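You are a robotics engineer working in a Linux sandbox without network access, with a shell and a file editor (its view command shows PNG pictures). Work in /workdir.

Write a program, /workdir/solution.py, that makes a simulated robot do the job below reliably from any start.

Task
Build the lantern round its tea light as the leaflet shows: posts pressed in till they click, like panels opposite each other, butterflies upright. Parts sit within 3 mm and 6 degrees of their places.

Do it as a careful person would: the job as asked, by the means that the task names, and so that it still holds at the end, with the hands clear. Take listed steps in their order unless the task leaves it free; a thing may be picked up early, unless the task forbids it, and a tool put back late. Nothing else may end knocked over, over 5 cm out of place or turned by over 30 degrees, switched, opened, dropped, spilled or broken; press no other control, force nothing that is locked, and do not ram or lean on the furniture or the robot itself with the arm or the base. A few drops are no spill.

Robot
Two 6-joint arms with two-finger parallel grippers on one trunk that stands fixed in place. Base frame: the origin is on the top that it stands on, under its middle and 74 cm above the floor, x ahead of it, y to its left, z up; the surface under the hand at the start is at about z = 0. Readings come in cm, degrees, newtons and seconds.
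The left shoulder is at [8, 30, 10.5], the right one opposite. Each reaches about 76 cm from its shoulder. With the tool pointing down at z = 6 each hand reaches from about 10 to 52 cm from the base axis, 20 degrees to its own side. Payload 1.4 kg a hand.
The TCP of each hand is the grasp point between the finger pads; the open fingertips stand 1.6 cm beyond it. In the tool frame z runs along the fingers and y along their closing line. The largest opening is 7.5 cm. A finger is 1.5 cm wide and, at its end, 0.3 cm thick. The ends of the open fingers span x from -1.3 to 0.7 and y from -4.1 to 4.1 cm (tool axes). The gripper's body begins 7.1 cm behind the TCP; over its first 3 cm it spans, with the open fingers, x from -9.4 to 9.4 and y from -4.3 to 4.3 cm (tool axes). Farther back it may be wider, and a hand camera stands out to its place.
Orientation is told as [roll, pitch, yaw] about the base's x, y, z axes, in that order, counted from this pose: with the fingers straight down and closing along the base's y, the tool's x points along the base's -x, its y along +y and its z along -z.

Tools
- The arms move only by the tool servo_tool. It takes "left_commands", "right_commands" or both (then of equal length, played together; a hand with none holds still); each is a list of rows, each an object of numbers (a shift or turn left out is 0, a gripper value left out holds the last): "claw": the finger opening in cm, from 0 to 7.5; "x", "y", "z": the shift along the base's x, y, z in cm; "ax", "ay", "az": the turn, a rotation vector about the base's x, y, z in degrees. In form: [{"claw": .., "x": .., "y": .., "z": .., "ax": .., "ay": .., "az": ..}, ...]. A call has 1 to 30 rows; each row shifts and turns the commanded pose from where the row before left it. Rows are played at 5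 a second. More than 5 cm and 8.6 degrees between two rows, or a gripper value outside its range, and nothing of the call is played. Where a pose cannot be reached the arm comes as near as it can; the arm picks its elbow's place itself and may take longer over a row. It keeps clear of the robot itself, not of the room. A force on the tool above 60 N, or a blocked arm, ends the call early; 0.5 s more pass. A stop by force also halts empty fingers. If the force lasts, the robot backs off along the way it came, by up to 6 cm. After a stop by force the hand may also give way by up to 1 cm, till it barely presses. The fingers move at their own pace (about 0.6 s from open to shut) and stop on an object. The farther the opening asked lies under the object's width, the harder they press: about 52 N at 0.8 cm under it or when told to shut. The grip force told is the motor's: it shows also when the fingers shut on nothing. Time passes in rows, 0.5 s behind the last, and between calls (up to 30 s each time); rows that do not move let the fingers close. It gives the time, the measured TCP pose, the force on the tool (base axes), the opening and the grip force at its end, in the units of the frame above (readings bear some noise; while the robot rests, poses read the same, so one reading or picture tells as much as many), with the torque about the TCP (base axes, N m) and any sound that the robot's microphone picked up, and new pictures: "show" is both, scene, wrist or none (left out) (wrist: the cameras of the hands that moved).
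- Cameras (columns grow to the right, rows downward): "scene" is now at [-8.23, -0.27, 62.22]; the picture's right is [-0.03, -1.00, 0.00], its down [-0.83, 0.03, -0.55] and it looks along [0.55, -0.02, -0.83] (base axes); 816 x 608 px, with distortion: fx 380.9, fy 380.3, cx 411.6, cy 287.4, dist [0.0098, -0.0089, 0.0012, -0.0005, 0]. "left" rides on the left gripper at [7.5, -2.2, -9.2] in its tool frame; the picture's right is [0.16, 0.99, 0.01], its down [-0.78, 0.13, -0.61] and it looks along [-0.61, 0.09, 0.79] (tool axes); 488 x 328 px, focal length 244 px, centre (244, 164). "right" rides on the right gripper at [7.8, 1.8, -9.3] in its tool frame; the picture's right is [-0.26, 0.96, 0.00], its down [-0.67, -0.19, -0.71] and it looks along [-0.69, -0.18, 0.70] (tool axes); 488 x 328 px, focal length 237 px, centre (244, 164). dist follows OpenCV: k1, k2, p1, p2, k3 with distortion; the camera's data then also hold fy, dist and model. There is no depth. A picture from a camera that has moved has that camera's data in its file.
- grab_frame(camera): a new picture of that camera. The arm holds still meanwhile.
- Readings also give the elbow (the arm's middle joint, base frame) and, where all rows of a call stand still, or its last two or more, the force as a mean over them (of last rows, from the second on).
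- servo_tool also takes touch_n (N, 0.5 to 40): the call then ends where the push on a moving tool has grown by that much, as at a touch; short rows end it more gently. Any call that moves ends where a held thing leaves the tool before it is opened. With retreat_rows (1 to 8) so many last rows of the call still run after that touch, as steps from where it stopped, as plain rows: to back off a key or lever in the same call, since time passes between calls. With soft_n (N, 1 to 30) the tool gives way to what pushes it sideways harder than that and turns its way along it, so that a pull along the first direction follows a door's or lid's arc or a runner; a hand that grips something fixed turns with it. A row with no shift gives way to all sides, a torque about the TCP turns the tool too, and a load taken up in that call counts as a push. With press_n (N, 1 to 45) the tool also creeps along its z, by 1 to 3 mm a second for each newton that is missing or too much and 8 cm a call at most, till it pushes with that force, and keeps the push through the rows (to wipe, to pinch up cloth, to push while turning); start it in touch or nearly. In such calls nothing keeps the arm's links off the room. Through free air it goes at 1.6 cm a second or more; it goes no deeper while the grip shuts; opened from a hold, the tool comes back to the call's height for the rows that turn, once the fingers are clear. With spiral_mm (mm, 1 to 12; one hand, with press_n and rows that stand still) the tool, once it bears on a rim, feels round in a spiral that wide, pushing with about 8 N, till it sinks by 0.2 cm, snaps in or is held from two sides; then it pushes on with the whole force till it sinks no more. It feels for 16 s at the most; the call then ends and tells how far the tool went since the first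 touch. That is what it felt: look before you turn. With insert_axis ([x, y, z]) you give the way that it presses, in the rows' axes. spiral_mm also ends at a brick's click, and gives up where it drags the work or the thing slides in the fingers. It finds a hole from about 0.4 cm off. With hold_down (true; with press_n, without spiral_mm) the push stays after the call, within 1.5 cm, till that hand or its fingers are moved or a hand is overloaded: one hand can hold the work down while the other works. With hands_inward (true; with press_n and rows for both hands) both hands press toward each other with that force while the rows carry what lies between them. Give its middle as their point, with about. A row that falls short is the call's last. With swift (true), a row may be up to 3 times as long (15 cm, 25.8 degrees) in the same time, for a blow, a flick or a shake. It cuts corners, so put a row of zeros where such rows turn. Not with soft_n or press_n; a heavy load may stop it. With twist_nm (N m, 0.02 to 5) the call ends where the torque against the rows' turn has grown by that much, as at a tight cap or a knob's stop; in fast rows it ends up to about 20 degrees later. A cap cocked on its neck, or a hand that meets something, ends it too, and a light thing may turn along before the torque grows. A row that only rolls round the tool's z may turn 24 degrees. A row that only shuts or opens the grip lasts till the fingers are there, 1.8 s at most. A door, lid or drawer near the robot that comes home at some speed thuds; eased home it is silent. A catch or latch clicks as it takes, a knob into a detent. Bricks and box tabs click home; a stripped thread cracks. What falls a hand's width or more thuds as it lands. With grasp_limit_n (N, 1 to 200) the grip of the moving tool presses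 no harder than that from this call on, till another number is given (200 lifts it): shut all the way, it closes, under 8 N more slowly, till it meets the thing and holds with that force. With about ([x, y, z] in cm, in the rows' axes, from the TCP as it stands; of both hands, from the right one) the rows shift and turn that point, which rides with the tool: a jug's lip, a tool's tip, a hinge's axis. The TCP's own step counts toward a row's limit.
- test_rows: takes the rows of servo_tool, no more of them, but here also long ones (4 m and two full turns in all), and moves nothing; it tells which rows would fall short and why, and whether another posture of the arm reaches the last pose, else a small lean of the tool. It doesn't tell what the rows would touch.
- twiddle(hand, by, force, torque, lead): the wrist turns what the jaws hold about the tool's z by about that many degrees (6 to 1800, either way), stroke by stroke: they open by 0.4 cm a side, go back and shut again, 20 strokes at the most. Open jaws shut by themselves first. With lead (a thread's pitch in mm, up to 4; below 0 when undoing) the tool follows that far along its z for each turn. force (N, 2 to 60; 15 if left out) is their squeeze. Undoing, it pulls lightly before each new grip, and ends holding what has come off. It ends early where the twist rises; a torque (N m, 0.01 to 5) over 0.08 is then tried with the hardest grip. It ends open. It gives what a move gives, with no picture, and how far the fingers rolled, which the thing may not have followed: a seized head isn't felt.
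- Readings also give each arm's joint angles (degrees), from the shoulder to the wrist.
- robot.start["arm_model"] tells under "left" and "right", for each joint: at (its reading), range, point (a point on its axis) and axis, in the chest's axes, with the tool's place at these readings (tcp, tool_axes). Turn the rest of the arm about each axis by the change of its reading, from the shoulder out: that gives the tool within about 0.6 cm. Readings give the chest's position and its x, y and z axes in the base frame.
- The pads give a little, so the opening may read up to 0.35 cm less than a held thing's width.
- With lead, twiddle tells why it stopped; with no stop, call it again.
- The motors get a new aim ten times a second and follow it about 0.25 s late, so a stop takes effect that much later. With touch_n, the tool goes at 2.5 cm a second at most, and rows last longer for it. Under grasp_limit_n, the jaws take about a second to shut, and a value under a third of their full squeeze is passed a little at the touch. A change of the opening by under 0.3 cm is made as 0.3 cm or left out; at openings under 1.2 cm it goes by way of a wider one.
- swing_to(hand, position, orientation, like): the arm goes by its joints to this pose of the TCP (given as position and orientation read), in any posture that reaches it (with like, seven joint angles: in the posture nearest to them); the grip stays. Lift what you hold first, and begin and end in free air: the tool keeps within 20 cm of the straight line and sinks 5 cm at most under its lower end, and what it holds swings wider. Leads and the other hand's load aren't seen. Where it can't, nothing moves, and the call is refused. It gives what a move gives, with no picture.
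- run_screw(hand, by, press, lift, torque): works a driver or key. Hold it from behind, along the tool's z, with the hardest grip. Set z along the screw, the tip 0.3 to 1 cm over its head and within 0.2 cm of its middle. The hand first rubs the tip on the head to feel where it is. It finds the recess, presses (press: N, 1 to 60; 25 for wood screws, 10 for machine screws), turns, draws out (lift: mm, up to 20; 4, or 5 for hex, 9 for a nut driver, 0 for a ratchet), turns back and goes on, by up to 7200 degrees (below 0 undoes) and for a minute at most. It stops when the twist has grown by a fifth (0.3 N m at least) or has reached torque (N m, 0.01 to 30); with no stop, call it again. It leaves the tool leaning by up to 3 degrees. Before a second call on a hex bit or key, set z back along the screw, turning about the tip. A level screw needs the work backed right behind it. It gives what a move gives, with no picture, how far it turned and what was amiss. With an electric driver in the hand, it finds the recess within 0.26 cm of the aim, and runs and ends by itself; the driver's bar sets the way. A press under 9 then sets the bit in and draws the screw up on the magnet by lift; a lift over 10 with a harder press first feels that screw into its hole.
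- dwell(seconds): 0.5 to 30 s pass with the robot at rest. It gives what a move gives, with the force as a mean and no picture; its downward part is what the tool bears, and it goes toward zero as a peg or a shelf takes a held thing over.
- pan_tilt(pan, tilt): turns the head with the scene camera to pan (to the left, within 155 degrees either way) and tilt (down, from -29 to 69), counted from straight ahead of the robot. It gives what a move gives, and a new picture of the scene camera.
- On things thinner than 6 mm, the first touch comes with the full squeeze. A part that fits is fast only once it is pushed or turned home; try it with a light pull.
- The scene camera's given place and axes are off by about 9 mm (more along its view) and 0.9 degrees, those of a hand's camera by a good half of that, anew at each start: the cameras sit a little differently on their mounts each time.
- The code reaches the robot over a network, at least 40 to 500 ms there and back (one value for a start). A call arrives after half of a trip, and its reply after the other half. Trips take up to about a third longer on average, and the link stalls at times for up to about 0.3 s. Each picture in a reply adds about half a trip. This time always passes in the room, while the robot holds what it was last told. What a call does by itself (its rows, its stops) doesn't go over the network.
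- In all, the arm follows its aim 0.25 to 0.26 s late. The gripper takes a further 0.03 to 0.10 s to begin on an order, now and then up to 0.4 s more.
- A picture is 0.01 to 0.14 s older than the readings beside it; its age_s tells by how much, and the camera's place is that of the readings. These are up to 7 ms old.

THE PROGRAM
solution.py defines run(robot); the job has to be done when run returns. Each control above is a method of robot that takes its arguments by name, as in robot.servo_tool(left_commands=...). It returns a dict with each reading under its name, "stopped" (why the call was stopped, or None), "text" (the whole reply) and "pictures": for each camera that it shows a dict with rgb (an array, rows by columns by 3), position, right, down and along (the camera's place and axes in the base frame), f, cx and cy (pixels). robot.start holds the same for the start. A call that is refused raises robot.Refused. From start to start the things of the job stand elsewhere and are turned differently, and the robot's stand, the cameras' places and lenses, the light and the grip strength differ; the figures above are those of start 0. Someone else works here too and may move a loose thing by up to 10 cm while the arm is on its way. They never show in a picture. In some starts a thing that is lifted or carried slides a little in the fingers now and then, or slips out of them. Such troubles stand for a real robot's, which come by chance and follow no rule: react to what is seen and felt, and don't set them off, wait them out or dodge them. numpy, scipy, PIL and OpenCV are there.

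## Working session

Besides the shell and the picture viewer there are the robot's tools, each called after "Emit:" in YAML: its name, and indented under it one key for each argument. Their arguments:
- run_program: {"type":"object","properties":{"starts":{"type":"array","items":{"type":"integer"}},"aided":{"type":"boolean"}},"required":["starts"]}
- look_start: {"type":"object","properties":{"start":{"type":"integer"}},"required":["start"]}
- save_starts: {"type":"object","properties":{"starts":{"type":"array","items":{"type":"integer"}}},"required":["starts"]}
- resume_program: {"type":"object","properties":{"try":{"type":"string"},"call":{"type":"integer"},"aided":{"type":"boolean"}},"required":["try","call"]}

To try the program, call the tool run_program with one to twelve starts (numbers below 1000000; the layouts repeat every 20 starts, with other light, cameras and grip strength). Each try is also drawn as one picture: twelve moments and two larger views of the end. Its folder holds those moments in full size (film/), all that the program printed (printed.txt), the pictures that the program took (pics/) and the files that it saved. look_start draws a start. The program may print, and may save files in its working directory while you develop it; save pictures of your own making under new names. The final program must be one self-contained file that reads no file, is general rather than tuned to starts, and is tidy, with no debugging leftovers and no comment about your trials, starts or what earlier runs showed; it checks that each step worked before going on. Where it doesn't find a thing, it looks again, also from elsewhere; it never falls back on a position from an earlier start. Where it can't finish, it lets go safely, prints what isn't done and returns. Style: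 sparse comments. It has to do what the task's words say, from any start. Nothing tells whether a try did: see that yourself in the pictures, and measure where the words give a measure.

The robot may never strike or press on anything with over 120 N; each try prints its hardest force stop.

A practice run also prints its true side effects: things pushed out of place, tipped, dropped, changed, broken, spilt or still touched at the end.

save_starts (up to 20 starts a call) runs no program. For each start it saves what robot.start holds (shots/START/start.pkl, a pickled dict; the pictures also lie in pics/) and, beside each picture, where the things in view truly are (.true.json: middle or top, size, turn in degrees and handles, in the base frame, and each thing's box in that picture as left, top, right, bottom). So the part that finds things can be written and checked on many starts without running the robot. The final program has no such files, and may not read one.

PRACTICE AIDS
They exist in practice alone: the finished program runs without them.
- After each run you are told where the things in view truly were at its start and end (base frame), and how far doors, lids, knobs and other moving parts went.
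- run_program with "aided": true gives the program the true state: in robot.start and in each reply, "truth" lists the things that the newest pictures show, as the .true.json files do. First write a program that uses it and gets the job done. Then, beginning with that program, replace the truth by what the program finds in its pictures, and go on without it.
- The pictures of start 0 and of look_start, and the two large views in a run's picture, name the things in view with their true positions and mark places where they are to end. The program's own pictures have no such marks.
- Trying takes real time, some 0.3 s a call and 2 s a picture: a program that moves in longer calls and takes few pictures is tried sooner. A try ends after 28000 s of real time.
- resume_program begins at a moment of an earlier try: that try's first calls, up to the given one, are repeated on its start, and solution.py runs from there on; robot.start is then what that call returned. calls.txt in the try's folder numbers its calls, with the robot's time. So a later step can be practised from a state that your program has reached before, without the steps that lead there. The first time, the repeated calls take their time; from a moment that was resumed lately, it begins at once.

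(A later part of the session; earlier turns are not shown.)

```bash
cd /workdir && cat src/things.py
```

```text
# ---------------------------------------------------------------- the things of the kit

BASE_TOP, SOCKET = 1.41, 3.64
POST_LENGTH, POST_HALF = 9.6, 0.648
PEG_LENGTH, PEG_HALF = 0.89, 0.36
POST_TOP = BASE_TOP + POST_LENGTH - PEG_LENGTH
PANEL_HALF = np.array([3.3, 0.1, 4.125])
EAVES, KNOB = 4.52, 0.95
PAD = np.array([-0.25, 0, 0.5])
TIP = np.array([0, 0, 1.6])


def quartered(edges):
    return np.vstack([apply(turned(yaw), edges) for yaw in (0, 90, 180, 270)])


def pinch(at, lean, pad=PAD):
    """The tool's pose in which this point of its fingers is at that place."""
    return tool_pose(at, 0, lean) @ shift(-pad)


class Thing:
    """A rigid thing at pose T, k times its nominal size, with the parts that stand in it.

    Its solids are boxes (middle, half sizes). It is searched for at its turns, in steps of one cell;
    spread tells how far (3 shifts, 3 turns) a fit may then move it.
    """

    solids = ()
    turns, cell = (0,), 0.2
    spread = (0.5, 0.5, 0.002, 0.01, 0.01, 4)

    def __init__(self, T, k=1.0):
        self.T, self.k = T, k
        self.parts = []

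    def edges(self, eye):
        """Pairs of a picture's feature and the edges that show in it, in the thing's frame."""
        return []

    def marks(self, eye):
        """Pairs of a feature and of points (brighter, darker) that tell the thing from afar."""
        marks = []
        for feature, edges in self.edges(eye):
            pairs = []
            for a, b, c in edges:
                across = unit(c - a - unit(b - a) * ((c - a) @ unit(b - a))) * 1.6 * self.cell
                n = min(8, int(norm(b - a) / (5 * self.cell)) + 1)
                pairs += [[p + across, p - across] for p in np.linspace(a, b, 2 * n + 1)[1::2]]
            marks.append((feature, np.array(pairs)))
        return marks

    def boxes(self, margin=0.0, T=None):
        T = self.T if T is None else T
        return [(T @ shift(np.multiply(at, self.k)), np.multiply(half, self.k) + margin) for at, half in self.solids]

    def move(self, T):
        for part in self.parts:
            part.T = T @ inv(self.T) @ part.T
        self.T = T

    def scan(self, view, span, turns=None, count=1, T=None, tilts=((0, 0),)):
        """Slides and turns the thing about T; gives the best scores with their poses."""
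        T, turns = self.T if T is None else T, turns or self.turns
        poses = [pose(rot([*tilt, 0]) @ rot(Z * turn) @ T[:3, :3], T[:3, 3]) for turn in turns for tilt in tilts]
        marks = [[(feature, pair) for feature, pairs in self.marks(apply(inv(P), view.eye) / self.k)
                  for pair in apply(P, pairs * self.k) - T[:3, 3]] for P in poses]
        n = int(span / self.cell)
        rim = 2 + int(max(np.abs(pair[:, :2]).max() for row in marks for _, pair in row) / self.cell)
        cells = np.stack(np.mgrid[-n - rim:n + rim + 1, -n - rim:n + rim + 1], -1) @ [X, Y]

        @lru_cache(None)
        def plane(feature, level):
            uv = view.project(T[:3, 3] + (cells + Z * level) * self.cell)
            clear = view.inside(uv) & (sample(view.hidden, uv) < 0.5)
            return np.where(clear, sample(getattr(view, feature), uv), np.nan)

        def patch(feature, offset):
            i, j, level = np.round(offset / self.cell).astype(int)
            return plane(feature, level)[rim + i:rim + i + 2 * n + 1, rim + j:rim + j + 2 * n + 1]

        scores = np.zeros((len(poses), 2 * n + 1, 2 * n + 1), np.float32)
        for index, row in enumerate(marks):
            for feature, (bright, dark) in row:
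                step = np.nan_to_num(patch(feature, bright) - patch(feature, dark), copy=False)
                scores[index] += step / (np.abs(step) + 20)
            scores[index] /= len(row)
        best, found = scores.max(0), []
        for _ in range(count):
            i, j = np.unravel_index(np.argmax(best), best.shape)
            found.append((best[i, j], shift(cells[rim + i, rim + j] * self.cell) @ poses[scores[:, i, j].argmax()]))
            cv2.circle(best, (int(j), int(i)), 12, -1, -1)
        return found

    def fit(self, views, T, hiding=(), spread=None, reaches=(4, 3, 2, 1.5, 1.5), pivot=(0, 0, 0), scaling=1e-5):
        """Draws the thing's edges, begun at T, onto the pictures; the result holds the pose T and size k."""
        def place(x):
            return T @ shift(pivot) @ pose(rot(x[3:6]), x[:3]) @ inv(shift(pivot))

        def hiders(x):
            own = [box for part in self.parts for box in part.boxes(-0.03, place(x) @ inv(self.T) @ part.T)]
            return [*hiding, *self.boxes(-0.08, place(x)), *own]

        sights = [Sight(view, lambda x, edges=edges: apply(place(x), edges * x[6]), getattr(view, feature), hiders)
                  for view in views for feature, edges in self.edges(apply(inv(T), view.eye) / self.k)]
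        fit = Fit(sights, np.r_[np.zeros(6), self.k], [*(spread or self.spread), scaling], reaches)
        fit.T, fit.k = place(fit.x), fit.x[6]
        return fit


class Leaflet(Thing):
    name = "leaflet"
    turns, cell = range(-40, 41, 2), 0.5
    LEAN = pose(rot(Y * 29.5), 0)
    RIM = [[0, 20.2, 14], [0, 20.2, 0], [0, 0, 0], [0, -20.2, 0], [0, -20.2, 14]]

    def edges(self, eye):
        edges = apply(self.LEAN, outline(self.RIM)[:4])
        return [("blue", edges), ("grey", edges)]

    def boxes(self, margin=0.0, T=None):
        return [((self.T if T is None else T) @ self.LEAN @ shift([5, 0, 15]), np.array([5, 22, 15]) + margin)]


class Lantern(Thing):
    name = "base"
    solids = [([0, 0, BASE_TOP / 2], [5, 5, BASE_TOP / 2])]
    turns, level, likely = range(-44, 46, 4), 0, 0.3

    def edges(self, eye):
        posts = [inv(self.T) @ part.T for part in self.parts if isinstance(part, Post)]
        sockets = [outline(CORNERS * 0.39 + corner * SOCKET + Z * BASE_TOP, -1) for corner in CORNERS
                   if all(corner @ T[:3, 3] < SOCKET for T in posts)]
        edges = [("pale", np.vstack([outline(CORNERS * 5 + Z * BASE_TOP), *sockets]))]
        if eye[2] > POST_TOP + 7:
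            edges += [("blue", apply(pose(T[:3, :3], T[:3, 3] / self.k), Post.TOP)) for T in posts]
        return edges


class Rack(Thing):
    name = "rack"
    solids = [([0, 0, 0.6], [6.72, 8.44, 0.6]), ([-2.32, 0, 1.7], [3.9, 6.7, 0.5])]
    turns, cell, level, likely = range(0, 360, 4), 0.3, 0, 0.42
    ROWS = (-6.05, -2.02, 2.02, 6.05)

    def edges(self, eye):
        return [("wood", silhouette(eye, block(*self.solids[0])))]

    def rows(self, kind):
        if not self.parts:
            return self.ROWS
        return [(inv(self.T) @ part.T)[1, 3] / self.k for part in self.parts if isinstance(part, kind)]

    def marks(self, eye):
        dyed = [[[x, y, 8.8], [4.56, y + x / 4, 1.2]] for y in self.rows(Panel) for x in (-5.1, -3.2, -1.4, 0.5)]
        tops = [[[4.56, y, 9.96], [4.56 + x, y, 9.96]] for y in self.rows(Post) for x in (-1.2, 1.2)]
        stocked = [(feature, np.array(pairs)) for feature, pairs in (("dyed", dyed), ("blue", tops)) if pairs]
        return super().marks(eye) + stocked

    def stock(self, view):
        """Notes its posts and panels; the two most teal of these are the butterfly panels."""
        slots = [self.T @ shift(np.array([-2.32, y, 9.3]) * self.k) for y in self.ROWS]
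        band = np.linspace([-2.4, 0, -0.8], [2.4, 0, -0.8], 15)
        slots.sort(key=lambda T: np.median(sample(view.tint[..., 0], view.project(apply(T, band)))))
        self.parts = [Panel(T, self.k, colour) for T, colour in zip(slots, ("purple", "purple", "teal", "teal"))]
        self.parts += [Post(self.T @ shift(np.array([4.56, y, 9.96]) * self.k), self.k) for y in self.ROWS]


class Part(Thing):
    """A thing to be built in; T is at the middle of its top.

    It meets its seat's mouth at rise above the seat, is dipped in by dip, and is in once it has sunk by bite.
    It is aimed within leeway, and may be off by slides in the fingers and by play in its seat.
    While it is held, the camera looks at its cue, or past it through windows (shares of the picture's width).
    """

    likeness, lookalikes = (0, 90, 180, 270), (0,)
    span, tilts, reaches = 1.3, ((0, 0),), (4, 3, 2, 1.5, 1.5)
    squeeze, lift, glides = 200, 2.5, (0,)
    cue, windows, afar, doubt = np.zeros(3), (), 30, 0.025
    leeway = (0.04, 0.04, 0.1, 0.4, 0.4, 0.4)

    def __init__(self, T, k):
        super().__init__(T, k)
        self.sighting = self.origin = self.lying = None
        self.clicked = False

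    @property
    def foot(self):
        return shift(-Z * self.height * self.k)

    @property
    def alike(self):
        """The turns of its frame that leave it as it is."""
        return [turned(yaw) for yaw in self.likeness]

    def outline(self):
        return np.vstack([apply(T, box_points(half, 1.6)) for T, half in self.boxes(T=np.eye(4))])

    def held(self):
        """The model by which the hand's camera sees it between the fingers."""
        return self

    def pad(self, view, T):
        return apply(inv(T) @ view.tool, PAD)

    def swung(self, view):
        pad = self.pad(view, self.T)
        return [self.T @ shift(pad) @ pose(rot(Y * angle), 0) @ shift(-pad) for angle in range(-15, 16)]

    def slipped(self, view):
        return [T @ shift([slant * slide, 0, slide]) for T in self.swung(view)
                for slide in np.arange(-2.1, 0.5, 0.15) for slant in (-0.25, 0, 0.25)]

    def in_hand(self, view, hiding):
        """Fits it as it hangs between the pads, where it may have slid or swung from T."""
        sights = [Sight(view, lambda T, edges=edges: apply(T, edges * self.k), blur(getattr(view, feature), 1.2))
                  for feature, edges in self.edges(apply(inv(self.T), view.eye) / self.k)]
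        for sight in sights:
            sight.lay(self.T)
        starts = sorted(self.slipped(view), key=lambda T: -sum(sight.support(T).sum() for sight in sights))
        kept, *others = [self.fit([view], T, hiding, self.slides, pivot=self.pad(view, T))
                         for T in (self.T, *starts[:3])]
        moved = best_fit(others)
        return moved if moved.share > kept.share + self.doubt else kept

    def convinces(self, fit, view):
        return fit.share > 0.6 and fit.count >= 15

    def spot(self, view, span, hiding):
        """Finds the part near where it is thought to be; tells whether it did."""
        likeliest = self.scan(view, span, tilts=self.tilts)[0][1]
        starts = [likeliest @ turned(yaw) for yaw in self.lookalikes] + [self.T]
        fit = best_fit(self.fit([view], T, hiding, reaches=self.reaches) for T in starts)
        trace("spot", self.name, fit.share, fit.count, gap(fit.T, self.T))
        if not self.convinces(fit, view):
            return False
        self.T = min((fit.T @ turn for turn in self.alike), key=lambda T: norm(gap(T, self.T)))
        return True

    def confirm(self, view, hiding):
        """Tells whether the part is still where it was seen; with that earlier view, its distance is measured too."""
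        before = self.T[:3, 3]
        if not self.spot(view, 1.3, hiding):
            return False
        if self.sighting:
            ray = unit(self.T[:3, 3] - view.eye)
            slant, off = np.cross([ray, before - self.T[:3, 3]], unit(before - self.sighting.eye))
            crossing = shift(ray * (slant @ off) / (slant @ slant + 0.01)) @ self.T
            fit = self.fit([self.sighting, view], crossing, hiding, (0.5, 0.5, 0.6, *self.spread[3:]), self.reaches)
            trace("stereo", fit.share, norm(slant), gap(crossing, self.T)[:3], gap(fit.T, self.T))
            self.sighting = view
            if fit.share > 0.65:
                self.T = fit.T
        return True


class Post(Part):
    name = "post"
    solids = [([0, 0, -POST_LENGTH / 2], [POST_HALF, POST_HALF, POST_LENGTH / 2])]
    turns, cell, level, likely = range(0, 90, 9), 0.07, POST_LENGTH, 0.66
    spread, reaches = (0.3, 0.3, 0.002, 0.01, 0.01, 6), (2.5, 2, 1.5, 1.5)
    height, width, opening, lift = POST_LENGTH, 1.28, 2.8, 3.0
    rise, dip, bite = PEG_LENGTH, 0.45, 0.25
    cue = -Z * 11
    leeway = (0.035, 0.035, 0.1, 0.6, 0.6, 0.8)
    play = (0.2, 0.2, 0.05, 0.01, 0.01, 3)
    TOP = quartered([[[0.64, 0.27, 0], [0.64, 0.64, 0], [0.3, 0.3, 0]],
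                     [[0.27, 0.64, 0], [0.64, 0.64, 0], [0.3, 0.3, 0]],
                     [[0.3, 0.27, 0], [0.64, 0.27, 0], [0.6, 0.6, 0]],
                     [[0.27, 0.3, 0], [0.27, 0.64, 0], [0.6, 0.6, 0]],
                     [[0.3, -0.27, 0], [0.3, 0.27, 0], [0, 0, 0]]])

    def edges(self, eye):
        return [("blue", self.TOP)] + (self.flanks(eye) if self.sighting else [])

    def marks(self, eye):
        return super().marks(eye)[:1]

    def flanks(self, eye):
        edges = silhouette(eye, block(-Z * 3.5, [POST_HALF, POST_HALF, 3.5]))
        return [("colour", edges[edges[:, 0, 2] != edges[:, 1, 2]])]

    def confirm(self, view, hiding):
        flanks = PostFlanks(self.T, self.k)
        return super().confirm(view, hiding) or flanks.fit([view], self.T, hiding, reaches=(1.5,)).share > 0.6

    def held(self):
        return HeldPost(self.T, self.k)

    def fallen(self):
        return LyingPost(self)

    def grips(self):
        """Poses of the tool in the part's frame, each after its cost."""
        return [(abs(lean - 15) / 15 + (3 - depth) / 1.5, pinch(-Z * depth, lean))
                for lean in (5, 15, 22, 30, 38) for depth in (3, 2.2)]


class PostFlanks(Post):
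    spread = (0.03, 0.03, 0.002, 0.3, 0.3, 0.5)

    def edges(self, eye):
        return self.flanks(eye)


class HeldPost(Post):
    solids = ()
    slides, doubt = (0.05, 0.04, 0.02, 0.4, 0.5, 0.5), 0.2

    def edges(self, eye):
        o, p, end, neck = POST_HALF, PEG_HALF, -POST_LENGTH, PEG_LENGTH - POST_LENGTH
        back = -X if abs(eye[1]) > 1.5 * o else Z
        lines = [([o, o, neck] + 1.3 * back, [o, o, neck], Y), ([o, o, neck], [o, p + 0.1, neck], -Z),
                 ([p, p, end] + 0.4 * back, [p, p, end], Y), ([p, p, end], [p, -p, end], -Z),
                 ([p, -p, end], [p, -p, end + 0.4], -Y), ([o, -0.26, neck], [o, -o, neck], -Z),
                 ([o, -o, neck], [o, -o, neck + 1.5], -Y)]
        rounded = np.array([[a, b, a + 0.1 * out] for a, b, out in lines]) - X * 0.05
        return [("pale", rounded * [*np.sign(eye[:2]), 1])]

    def slide(self, view):
        """How far it has slid up from T, told by where the dark line of its groove ends."""
        near = np.sign(apply(inv(self.T), view.eye))
        z = np.arange(self.pad(view, self.T)[2] - 1.5, 2, 0.02)
        lines = [[POST_HALF * near[0], y * near[1], 0] for y in (-0.42, 0.02, 0.42)] + z[:, None, None] * Z
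        light = sample(view.light, view.project(apply(self.T, lines * self.k)))
        groove = np.clip(light[:, ::2] - light[:, 1:2], -0.1, 0.1).mean(1)
        return z[np.argmax(np.cumsum(groove - 0.04))] * self.k + 0.04

    def slipped(self, view):
        return self.swung(view)


class Panel(Part):
    """Where the hand has no room to follow, it is let glide down the last of its grooves."""

    solids, likeness = [(-Z * PANEL_HALF, PANEL_HALF)], (0, 180)
    turns, cell = range(-8, 9, 2), 0.1
    spread = (0.3, 0.3, 0.002, 3, 0.01, 3)
    height, width, opening = 2 * PANEL_HALF[2], 0.2, 2.3
    rise, dip, bite = POST_TOP - BASE_TOP, 0.7, 0.5
    glides = (0, 0.7, 1.4, 2.1, 2.8, 3.5)
    cue = np.array([-3.6, 0, -8.9])
    play = (0.04, 0.2, 0.3, 1, 0.3, 2)
    RIM = np.vstack([s * np.array([[3.3, 0, 3.9], [3.08, 0, 4.125], [-3.08, 0, 4.125], [-3.3, 0, 3.9]])
                     for s in (1, -1)]) - Z * PANEL_HALF

    def __init__(self, T, k, colour):
        super().__init__(T, k)
        self.colour, self.name = colour, colour + " panel"

    def edges(self, eye):
        return [(self.colour, silhouette(eye, np.vstack([self.RIM + Y * 0.1, self.RIM - Y * 0.1])))]

    def held(self):
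        return HeldPanel(self.T, self.k, self.colour)

    def fallen(self):
        return LyingPanel(self)

    def grips(self):
        return [(abs(lean - 10) / 15 + abs(depth - 3.2) / 2 + abs(along) / 3, pinch([along, 0, -depth], lean))
                for lean, depth, along in product((2, 10, 16, 22, 29, 36, 44), (2.2, 3.2, 4.4), (-2.2, -1.2, 0))]


class HeldPanel(Panel):
    """Seen edge-on, its face mirrors the surroundings; the near rim and its bright upper chamfer stand out."""

    solids = ()
    slides = (0.07, 0.04, 0.2, 0.4, 0.3, 0.5)

    def edges(self, eye):
        foot, knee, top = self.RIM[[7, 0, 1]] * [np.sign(eye[0]), 1, 1]
        sides = [[foot + Y * y, knee + Y * y, foot] for y in (0.1, -0.1)]
        tip, *chamfer = [[a + Y * 0.1, a - Y * 0.1, b] for a, b in ((foot, knee), (knee, top), (top, knee))]
        return super().edges(eye) + [(self.colour, np.array(sides + [tip] * 6)), ("blue", np.array(chamfer * 5))]

    def slipped(self, view):
        return [self.T @ shift(Z * z) for z in np.arange(-2.4, 1.5, 0.06)]


class TeaLight(Part):
    name = "tea light"
    solids, likeness = [([0, 0, -0.75], [1.5, 1.5, 0.75])], range(0, 360, 6)
    level, likely, span = 2.5, 0.58, 3
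    spread = (0.5, 0.5, 0.6, 0.01, 0.01, 0.01)
    height, width, opening, squeeze = 1.5, 3.6, 5.2, 8
    rise, dip, bite = 0.5, 0.4, 0.22
    windows, afar = (0.5,), 16
    leeway = (0.05, 0.05, 0.12, 1, 1, 5)
    slides = (0.1, 0.04, 0.1, 0.4, 2, 0.01)
    play = (0.2, 0.2, 0.2, 0.01, 0.01, 3)
    RIM = outline(circle(1.79, -0.07, 20))

    def edges(self, eye):
        return [("blue", self.RIM)]

    def marks(self, eye):
        rim = super().marks(eye)[0][1]
        wall = [[0.5 * p * [1, 1, 0], p] for p in circle(1.8, -0.8) if unit(p[:2]) @ unit(eye[:2]) > 0.3]
        return [("blue", rim), ("grey", rim[::2]), ("pale", np.vstack([rim * [[0.4], [1.05]], wall, wall]))]

    def convinces(self, fit, view):
        """The dark wick tells it from the empty ring on the base, and that it is the right way up."""
        middle = sample(view.light, view.project(apply(fit.T, box_points([0.45, 0.45, 0], 0.06))))
        return super().convinces(fit, view) and np.median(middle) - middle.min() > 0.06

    def held(self):
        return ShadedTeaLight(self.T, self.k)

    def grips(self):
        return [(abs(lean - 3) / 8, pinch(-Z * self.k, lean, TIP))
                for lean in (-37, -31, -24, -16, -7, 3, 12, 22, 30, 35, 39, 42)]


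class ShadedTeaLight(TeaLight):
    def edges(self, eye):
        return [("colour", self.RIM)]


class Roof(Part):
    name = "roof"
    solids = [([0, 0, -4.93], [4.71, 4.71, 0.42]), ([0, 0, -4], [3.1, 3.1, 0.55]),
              ([0, 0, -2.9], [1.44, 1.44, 0.53]), ([0, 0, -1.1], [0.95, 0.95, 1.1])]
    turns, level, likely, span = range(0, 90, 6), 6.36, 0.42, 3
    tilts = [(a, b) for a in range(-10, 11, 5) for b in range(-10, 11, 5) if a * a + b * b < 150]
    spread, reaches = (0.5, 0.5, 0.7, 4, 4, 4), (7, 5, 4, 3, 2, 1.5)
    height, width, opening = 5.36, 1.85, 3.8
    rise, dip, bite = 0.74, 0.55, 0.33
    windows = (0.15, 0.85)
    leeway = (0.04, 0.04, 0.12, 0.5, 0.5, 0.5)
    slides = (0.2, 0.1, 0.2, 2, 3, 2)
    play = spread
    SLOPE = unit([3.265, 0, -2.15])
    DOTS = np.array([[2.59, y, 1.396 - EAVES] for y in (-1.15, 0, 1.15)])

    def edges(self, eye):
        eaves, top, ring = CORNERS * 4.71 - Z * EAVES, CORNERS * 1.445 + Z * (2.15 - EAVES), circle(0.25, 0, 8)
        dots = np.vstack([outline(dot + ring[:, :1] * self.SLOPE + ring[:, 1:2] * Y, -1) for dot in self.DOTS])
        frame = np.vstack([outline(eaves), outline(top), np.stack([eaves, top, 0 * top], 1)])
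        return [("colour", frame), ("pale", quartered(dots))]

    def marks(self, eye):
        side = unit(np.cross(eye, Z))
        disc = circle(1, 0, 12)[:, :2] @ [side, unit(np.cross(eye, side))]
        knob = np.stack([0.45 * disc, 1.45 * disc], 1) - Z * KNOB
        eaves = quartered([[[4.1, y, 0.4 - EAVES], [5.5, y, -EAVES]] for y in (-3.3, -1.1, 1.1, 3.3)])
        dots = quartered([[dot + 0.65 * s * self.SLOPE, dot] for dot in self.DOTS for s in (1, -1)])
        marks = [("teal", knob), ("pale", knob[:, ::-1]), ("grey", eaves)]
        return marks + [("pale", dots)] if norm(eye) < 45 else marks

    def grips(self):
        return [(abs(lean - 10) / 10, pinch(-Z * KNOB * self.k, lean)) for lean in (-8, 2, 10, 18, 27, 36)]


class Lying(Part):
    """A part that has fallen over; z is normal to its upper face, and x points to its top."""

    likeness, lookalikes = (0,), (0, 180)
    turns, cell = range(0, 180, 6), 0.25
    spread, reaches = (0.6, 0.6, 0.8, 10, 10, 6), (8, 6, 4, 3, 2, 1.5)

    def __init__(self, part):
        super().__init__(shift(part.T[:3, 3]), part.k)
        self.part, self.name, self.origin = part, "fallen " + part.name, self.T

    @property
    def standing(self):
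        """The part's own frame in this one."""
        return pose(self.AXES, np.array([self.part.height / 2, 0, -self.height / 2]) * self.k)

    def grips(self):
        return [(abs(lean) / 12 + (x + 2.9), upright([x, 0, 0.3 - self.height], yaw) @ pinch([0, 0, 0], lean, TIP))
                for lean, x, yaw in product((-20, -10, 0, 10, 20, 30), (-1.5, -2.2, -2.9), (0, 180))]


class LyingPost(Lying):
    solids = [(-Z * POST_HALF, [POST_LENGTH / 2, POST_HALF, POST_HALF])]
    level, likely = 2.3, 0.58
    tilts = [(0, 0), (12, 0), (-12, 0), (0, 12), (0, -12)]
    spread = (0.6, 0.6, 0.8, 2, 8, 6)
    height, width, opening = 2 * POST_HALF, Post.width, Post.opening
    AXES = np.array([-Z, Y, X]).T

    def edges(self, eye):
        end, neck = POST_LENGTH / 2, PEG_LENGTH - POST_LENGTH / 2
        face = outline([[neck, -POST_HALF, 0], [end, -POST_HALF, 0], [end, POST_HALF, 0], [neck, POST_HALF, 0]])[:3]
        peg = outline([[neck, PEG_HALF, 0], [-end, PEG_HALF, 0], [-end, -PEG_HALF, 0], [neck, -PEG_HALF, 0]])[:3]
        return [("blue", np.vstack([face, face[1:2], face[1:2]] + [peg + Z * (PEG_HALF - POST_HALF)] * 3))]

    def marks(self, eye):
        sides = [[[x, 0.4 * s, 0], [x, 1.3 * s, -0.6]] for x in np.linspace(-4, 4, 6) for s in (1, -1)]
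        ends = [[[4.3 * s, y, 0], [5.6 * s, y, -0.6]] for y in (-0.3, 0.3) for s in (1, -1)]
        return [(feature, np.array(sides + ends)) for feature in ("blue", "grey")]


class LyingPanel(Lying):
    solids = [(-Z * 0.1, PANEL_HALF[[2, 0, 1]])]
    level, likely = 1.2, 0.45
    tilts = [(a, b) for a in range(-51, 52, 17) for b in range(-51, 52, 17) if a * a + b * b < 3000]
    height, width, opening, squeeze = 0.2, 2 * PANEL_HALF[0], 7.5, 15
    AXES = np.array([Y, Z, X]).T
    DOTS = np.array([[x, 0.78 * n, 0] for x in (3.3, -3.3) for n in range(-3, 4)])
    WINGS = [outline(circle(radius, 0) + [x, y, 0])[:8] * [1, s, 1]
             for x, y, radius in ((1.55, 1.72, 0.8), (-1.5, 1.36, 0.6)) for s in (1, -1)]

    def __init__(self, part):
        super().__init__(part)
        self.likeness, self.motif = ((0,), self.WINGS) if part.colour == "teal" else ((0, 180), [])

    def edges(self, eye):
        white = [outline(circle(0.17, 0, 4) + dot) for dot in self.DOTS] + self.motif
        return [(self.part.colour, outline(CORNERS * PANEL_HALF[[2, 0, 1]])), ("pale", np.vstack(white))]

    def marks(self, eye):
        rim = np.array([[3.7, y, 0] for y in (-2.4, 0, 2.4)] + [[x, 2.9, 0] for x in (-3, -1, 1, 3)])
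        rim = np.stack([rim, rim + np.array([X] * 3 + [Y] * 4)], 1)
        motif = np.array([[[2.7, 2.6 * s, 0], [1.45, 1.45 * s, 0]] for s in (1, -1)])
        dots = np.stack([self.DOTS, self.DOTS * [0.86, 1, 1]], 1)
        marks = [(self.part.colour, np.vstack([rim, -rim, motif, -motif]))]
        return marks + [("pale", dots[::2])] if norm(eye) < 28 else marks
```

```bash
cd /workdir && sed -n 300,470p src/job.py
```

```text
        arm.trim(part.T @ grip, Z, (0.06, 0.06, 0.12, 0.6, 0.6, 0.8))
        trace("at", gap(part.T @ grip, arm.tool))
        if norm(gap(part.T @ grip, arm.tool)[:3]) > 0.5:
            return False
        if isinstance(part, Lying):
            arm.nod(TOUCH)
        return True

    def take(self, arm, part, grip):
        if self.approach(arm, part, grip):
            arm.grip(0, part.squeeze)
        if abs(arm.opening - part.width * part.k) > 0.4:
            self.let_go(arm, part)
            raise Failed(f"the fingers did not close on the {part.name}")
        hold = inv(arm.tool) @ part.T
        across, upward = Y * np.sign(hold[1, 1]), unit(hold[:3, 2] * [1, 0, 1])
        self.hold = self.grasp = pose(np.array([np.cross(across, upward), across, upward]).T, hold[:3, 3] * [1, 0, 1])
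        self.held, self.slid, arm.heard, arm.load = part, 0.0, "", apply(self.hold, part.outline())
        if self.other(arm).offers:
            self.release(self.other(arm))
        else:
            part.origin = part.T
        self.forget(part)
        if part.origin is part.T and not arm.line(shift(Z * part.lift) @ arm.tool):
            raise Failed(f"the {part.name} did not come up")

    def let_go(self, arm, part):
        arm.relax()
        arm.grip(part.opening)
        self.held, arm.load = None, np.zeros((0, 3))
        arm.line(shift(part.T[:3, 2] * max(1.5, 2.5 - (inv(part.T) @ arm.tool)[2, 3])) @ arm.tool)

    def hang(self, arm, T):
        self.held.T, self.hold = T, inv(arm.tool) @ T
        arm.load = apply(self.hold, self.held.outline())
        slid = (inv(self.grasp) @ self.hold)[2, 3]
        if abs(slid - self.slid) > 0.2:
            self.slid = slid

    def gauge(self, arm, part, view, afar=False):
        """Measures how the part sits between the fingers; tells whether that is known now."""
        part.T = view.tool @ self.grasp @ shift(Z * self.slid)
        if isinstance(part, Post):
            slide = min(part.held().slide(view), -self.slid)
            trace("slide", slide)
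            if abs(slide) > (0.15 if afar else 0.27):
                self.hang(arm, part.T @ shift(Z * slide))
            # Near the base the post mirrors it, and its tip does not stand out.
            if not afar:
                return abs(slide) <= 0.27
        fit = part.held().in_hand(view, self.boxes(margin=0.05))
        trace("gauge", fit.share, fit.count, gap(inv(view.tool @ self.hold) @ fit.T, np.eye(4)))
        if fit.share < 0.55 or fit.count < 10:
            return False
        self.hang(arm, fit.T)
        return True

    def inspect(self, arm, part):
        """Looks from well above at the lantern, and at the held part against it."""
        for turn in (0, 0, 30, -30):
            view = self.close_up(apply(self.lantern.T, Z * 2.9), part.afar, turn, arm)
            if not self.track(view, self.in_the_way(view.tool)):
                self.find_lantern()
            elif self.gauge(arm, part, view, afar=True):
                return
        raise Failed(f"the {part.name} is not to be seen in the fingers")

    def watch(self, arm, part):
        """Looks where the lantern is; tells whether it is known how the part sits in the fingers."""
        view = arm.look()
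        if arm.opening < 0.3 * part.width:
            raise Failed(f"the {part.name} has slipped out")
        if not (self.track(view, self.in_the_way(view.tool))
                or self.track(self.overview(), self.in_the_way(view.tool, 0.3) + arm.boxes(), 0.17)):
            raise Failed("the lantern is no longer where it was")
        return self.gauge(arm, part, view)

    def hover(self, arm, part, target):
        """Brings the part's foot to the target, given in the lantern's frame; false if the part's hold is in doubt."""
        def goal(height=0.0):
            return shift(Z * height) @ self.lantern.T @ target @ inv(self.hold @ part.foot)

        if norm(gap(goal(0.5), arm.tool)[:3]) > 1.5:
            arm.travel(goal(1.5), self.obstacles(arm))
            if not self.watch(arm, part):
                return False
        for _ in range(5):
            foot = self.hold @ part.foot
            miss = gap(goal() @ foot, arm.tool @ foot)
            if (np.abs(miss) < 1.5 * np.array(part.leeway)).all():
                break
            if norm(miss[:3]) > 0.5 or norm(miss[3:]) > 2 or miss[2] > 0.2:
                arm.line(goal(0.25))
            arm.trim(goal(), foot[:3, 3], part.leeway)
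            if not self.watch(arm, part):
                return False
        return norm(gap(goal() @ foot, arm.tool @ foot)[:2]) < 0.2

    def enter(self, arm, part, seat):
        """Dips the part into the mouth of its seat, feeling round where it does not go in at once."""
        mouth = shift(Z * part.rise * part.k) @ seat @ part.foot
        bias, misses, sure = np.zeros(3), 0, True

        def depth():
            return (self.lantern.T @ mouth - arm.tool @ self.hold @ part.foot)[2, 3]

        for _ in range(14):
            if not sure:
                self.inspect(arm, part)
            rate = arm.rates((self.hold @ part.foot)[:3, 3])[:3, 1]
            feel = rot(Z * 137.5 * misses)[0] * 0.05 * np.sqrt(max(0, misses - 1))
            sure = self.hover(arm, part, shift((0.25 * rate / rate[2] + bias + feel) @ self.lantern.T[:3, :3]) @ mouth)
            trace("HOVER", sure, 10 * gap(inv(self.lantern.T @ mouth) @ arm.tool @ self.hold @ part.foot, np.eye(4)))
            if sure:
                for extra in (1.3, 1.8):
                    if depth() < part.bite + 0.05:
                        angle = (part.dip - depth()) / -rate[2] + extra
                        arm.nod([*np.linspace(1.2, angle, 4), angle, angle])
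                sure = self.watch(arm, part)
                trace("DIP", part.name, misses, 10 * gap(inv(self.lantern.T @ mouth) @ arm.tool @ self.hold @ part.foot, np.eye(4)), arm.force)
                if depth() > part.bite and (isinstance(part, Post) or self.lower(arm, part, seat)):
                    return
                if isinstance(part, Post) and abs(depth()) < 0.4:
                    # Touch tells what the picture cannot: how far along the line of sight the peg is.
                    ray = (arm.tool @ (self.hold @ part.foot - arm.model.mount))[:3, 3]
                    bias = -depth() * ray / ray[2]
                misses += 1
                sure = sure and misses % 3 > 0
            arm.relax()
            arm.line(shift(Z * max(0.3, depth() + 0.6)) @ arm.tool)
        raise Failed(f"the {part.name} does not go in")

    def lower(self, arm, part, seat):
        """Slides the part down in stages, as far as the hand has room; tells whether it went freely."""
        def left():
            return (arm.tool @ self.hold - self.lantern.T @ seat)[2, 3]

        T, boxes, openings = self.lantern.T @ seat @ inv(self.hold), self.obstacles(arm), (part.width, part.opening)
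        early = next((z for z in part.glides if arm.room(arm.reach(shift(Z * z) @ T), boxes, openings, False) > 0.2),
                     part.glides[-1])
        for height in np.linspace(left(), early or -0.35, int(abs(left() - early) / 1.6) + 2)[1:]:
            arm.line(shift(Z * height) @ T)
            trace("lower", height, left(), arm.force)
            if left() > max(height, -0.2) + 0.6:
                return False
        return True

    def click(self, arm, point, travel):
        """Pushes ever harder till the fingers slip or the part is heard to snap in; tells whether it was."""
        q, level = arm.reach(shift(-Z * travel) @ arm.tool), apply(arm.tool, point)[2] - travel
        for force in range(6, 55, 6):
            if arm.clicked or apply(arm.tool, point)[2] < level - 0.4 - 0.02 * force or not arm.bear(q, point, force):
                break
        arm.relax()
        return arm.clicked

    def push_down(self, part, seat):
        """Presses a standing part home with the shut fingertips; tells whether it clicked."""
        top, tip, ways = part.T[:3, 3], np.array([0.45, 0, 1.6]), []
        for arm, turn, lean in product(self.arms, (0, 40, -40), (4, 10, 18, 26, 34)):
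            T = upright(top + Z * 0.3, arm.bearing(top) + turn) @ pinch([0, 0, 0], lean, tip)
            cost = self.strain(arm, [T, shift(Z * 1.5) @ T], self.obstacles(arm, part), [0])
            if cost < np.inf:
                ways.append((cost + 3 * arm.hampered(T, tip) + lean / 15 + abs(turn) / 80 + (arm is not self.busy), arm, T))
        if not ways:
            return False
        _, arm, T = min(ways, key=first)
        self.engage(arm)
        arm.grip(0)
        arm.travel(shift(Z * 1.2) @ T, self.obstacles(arm))
        for _ in range(2):
```

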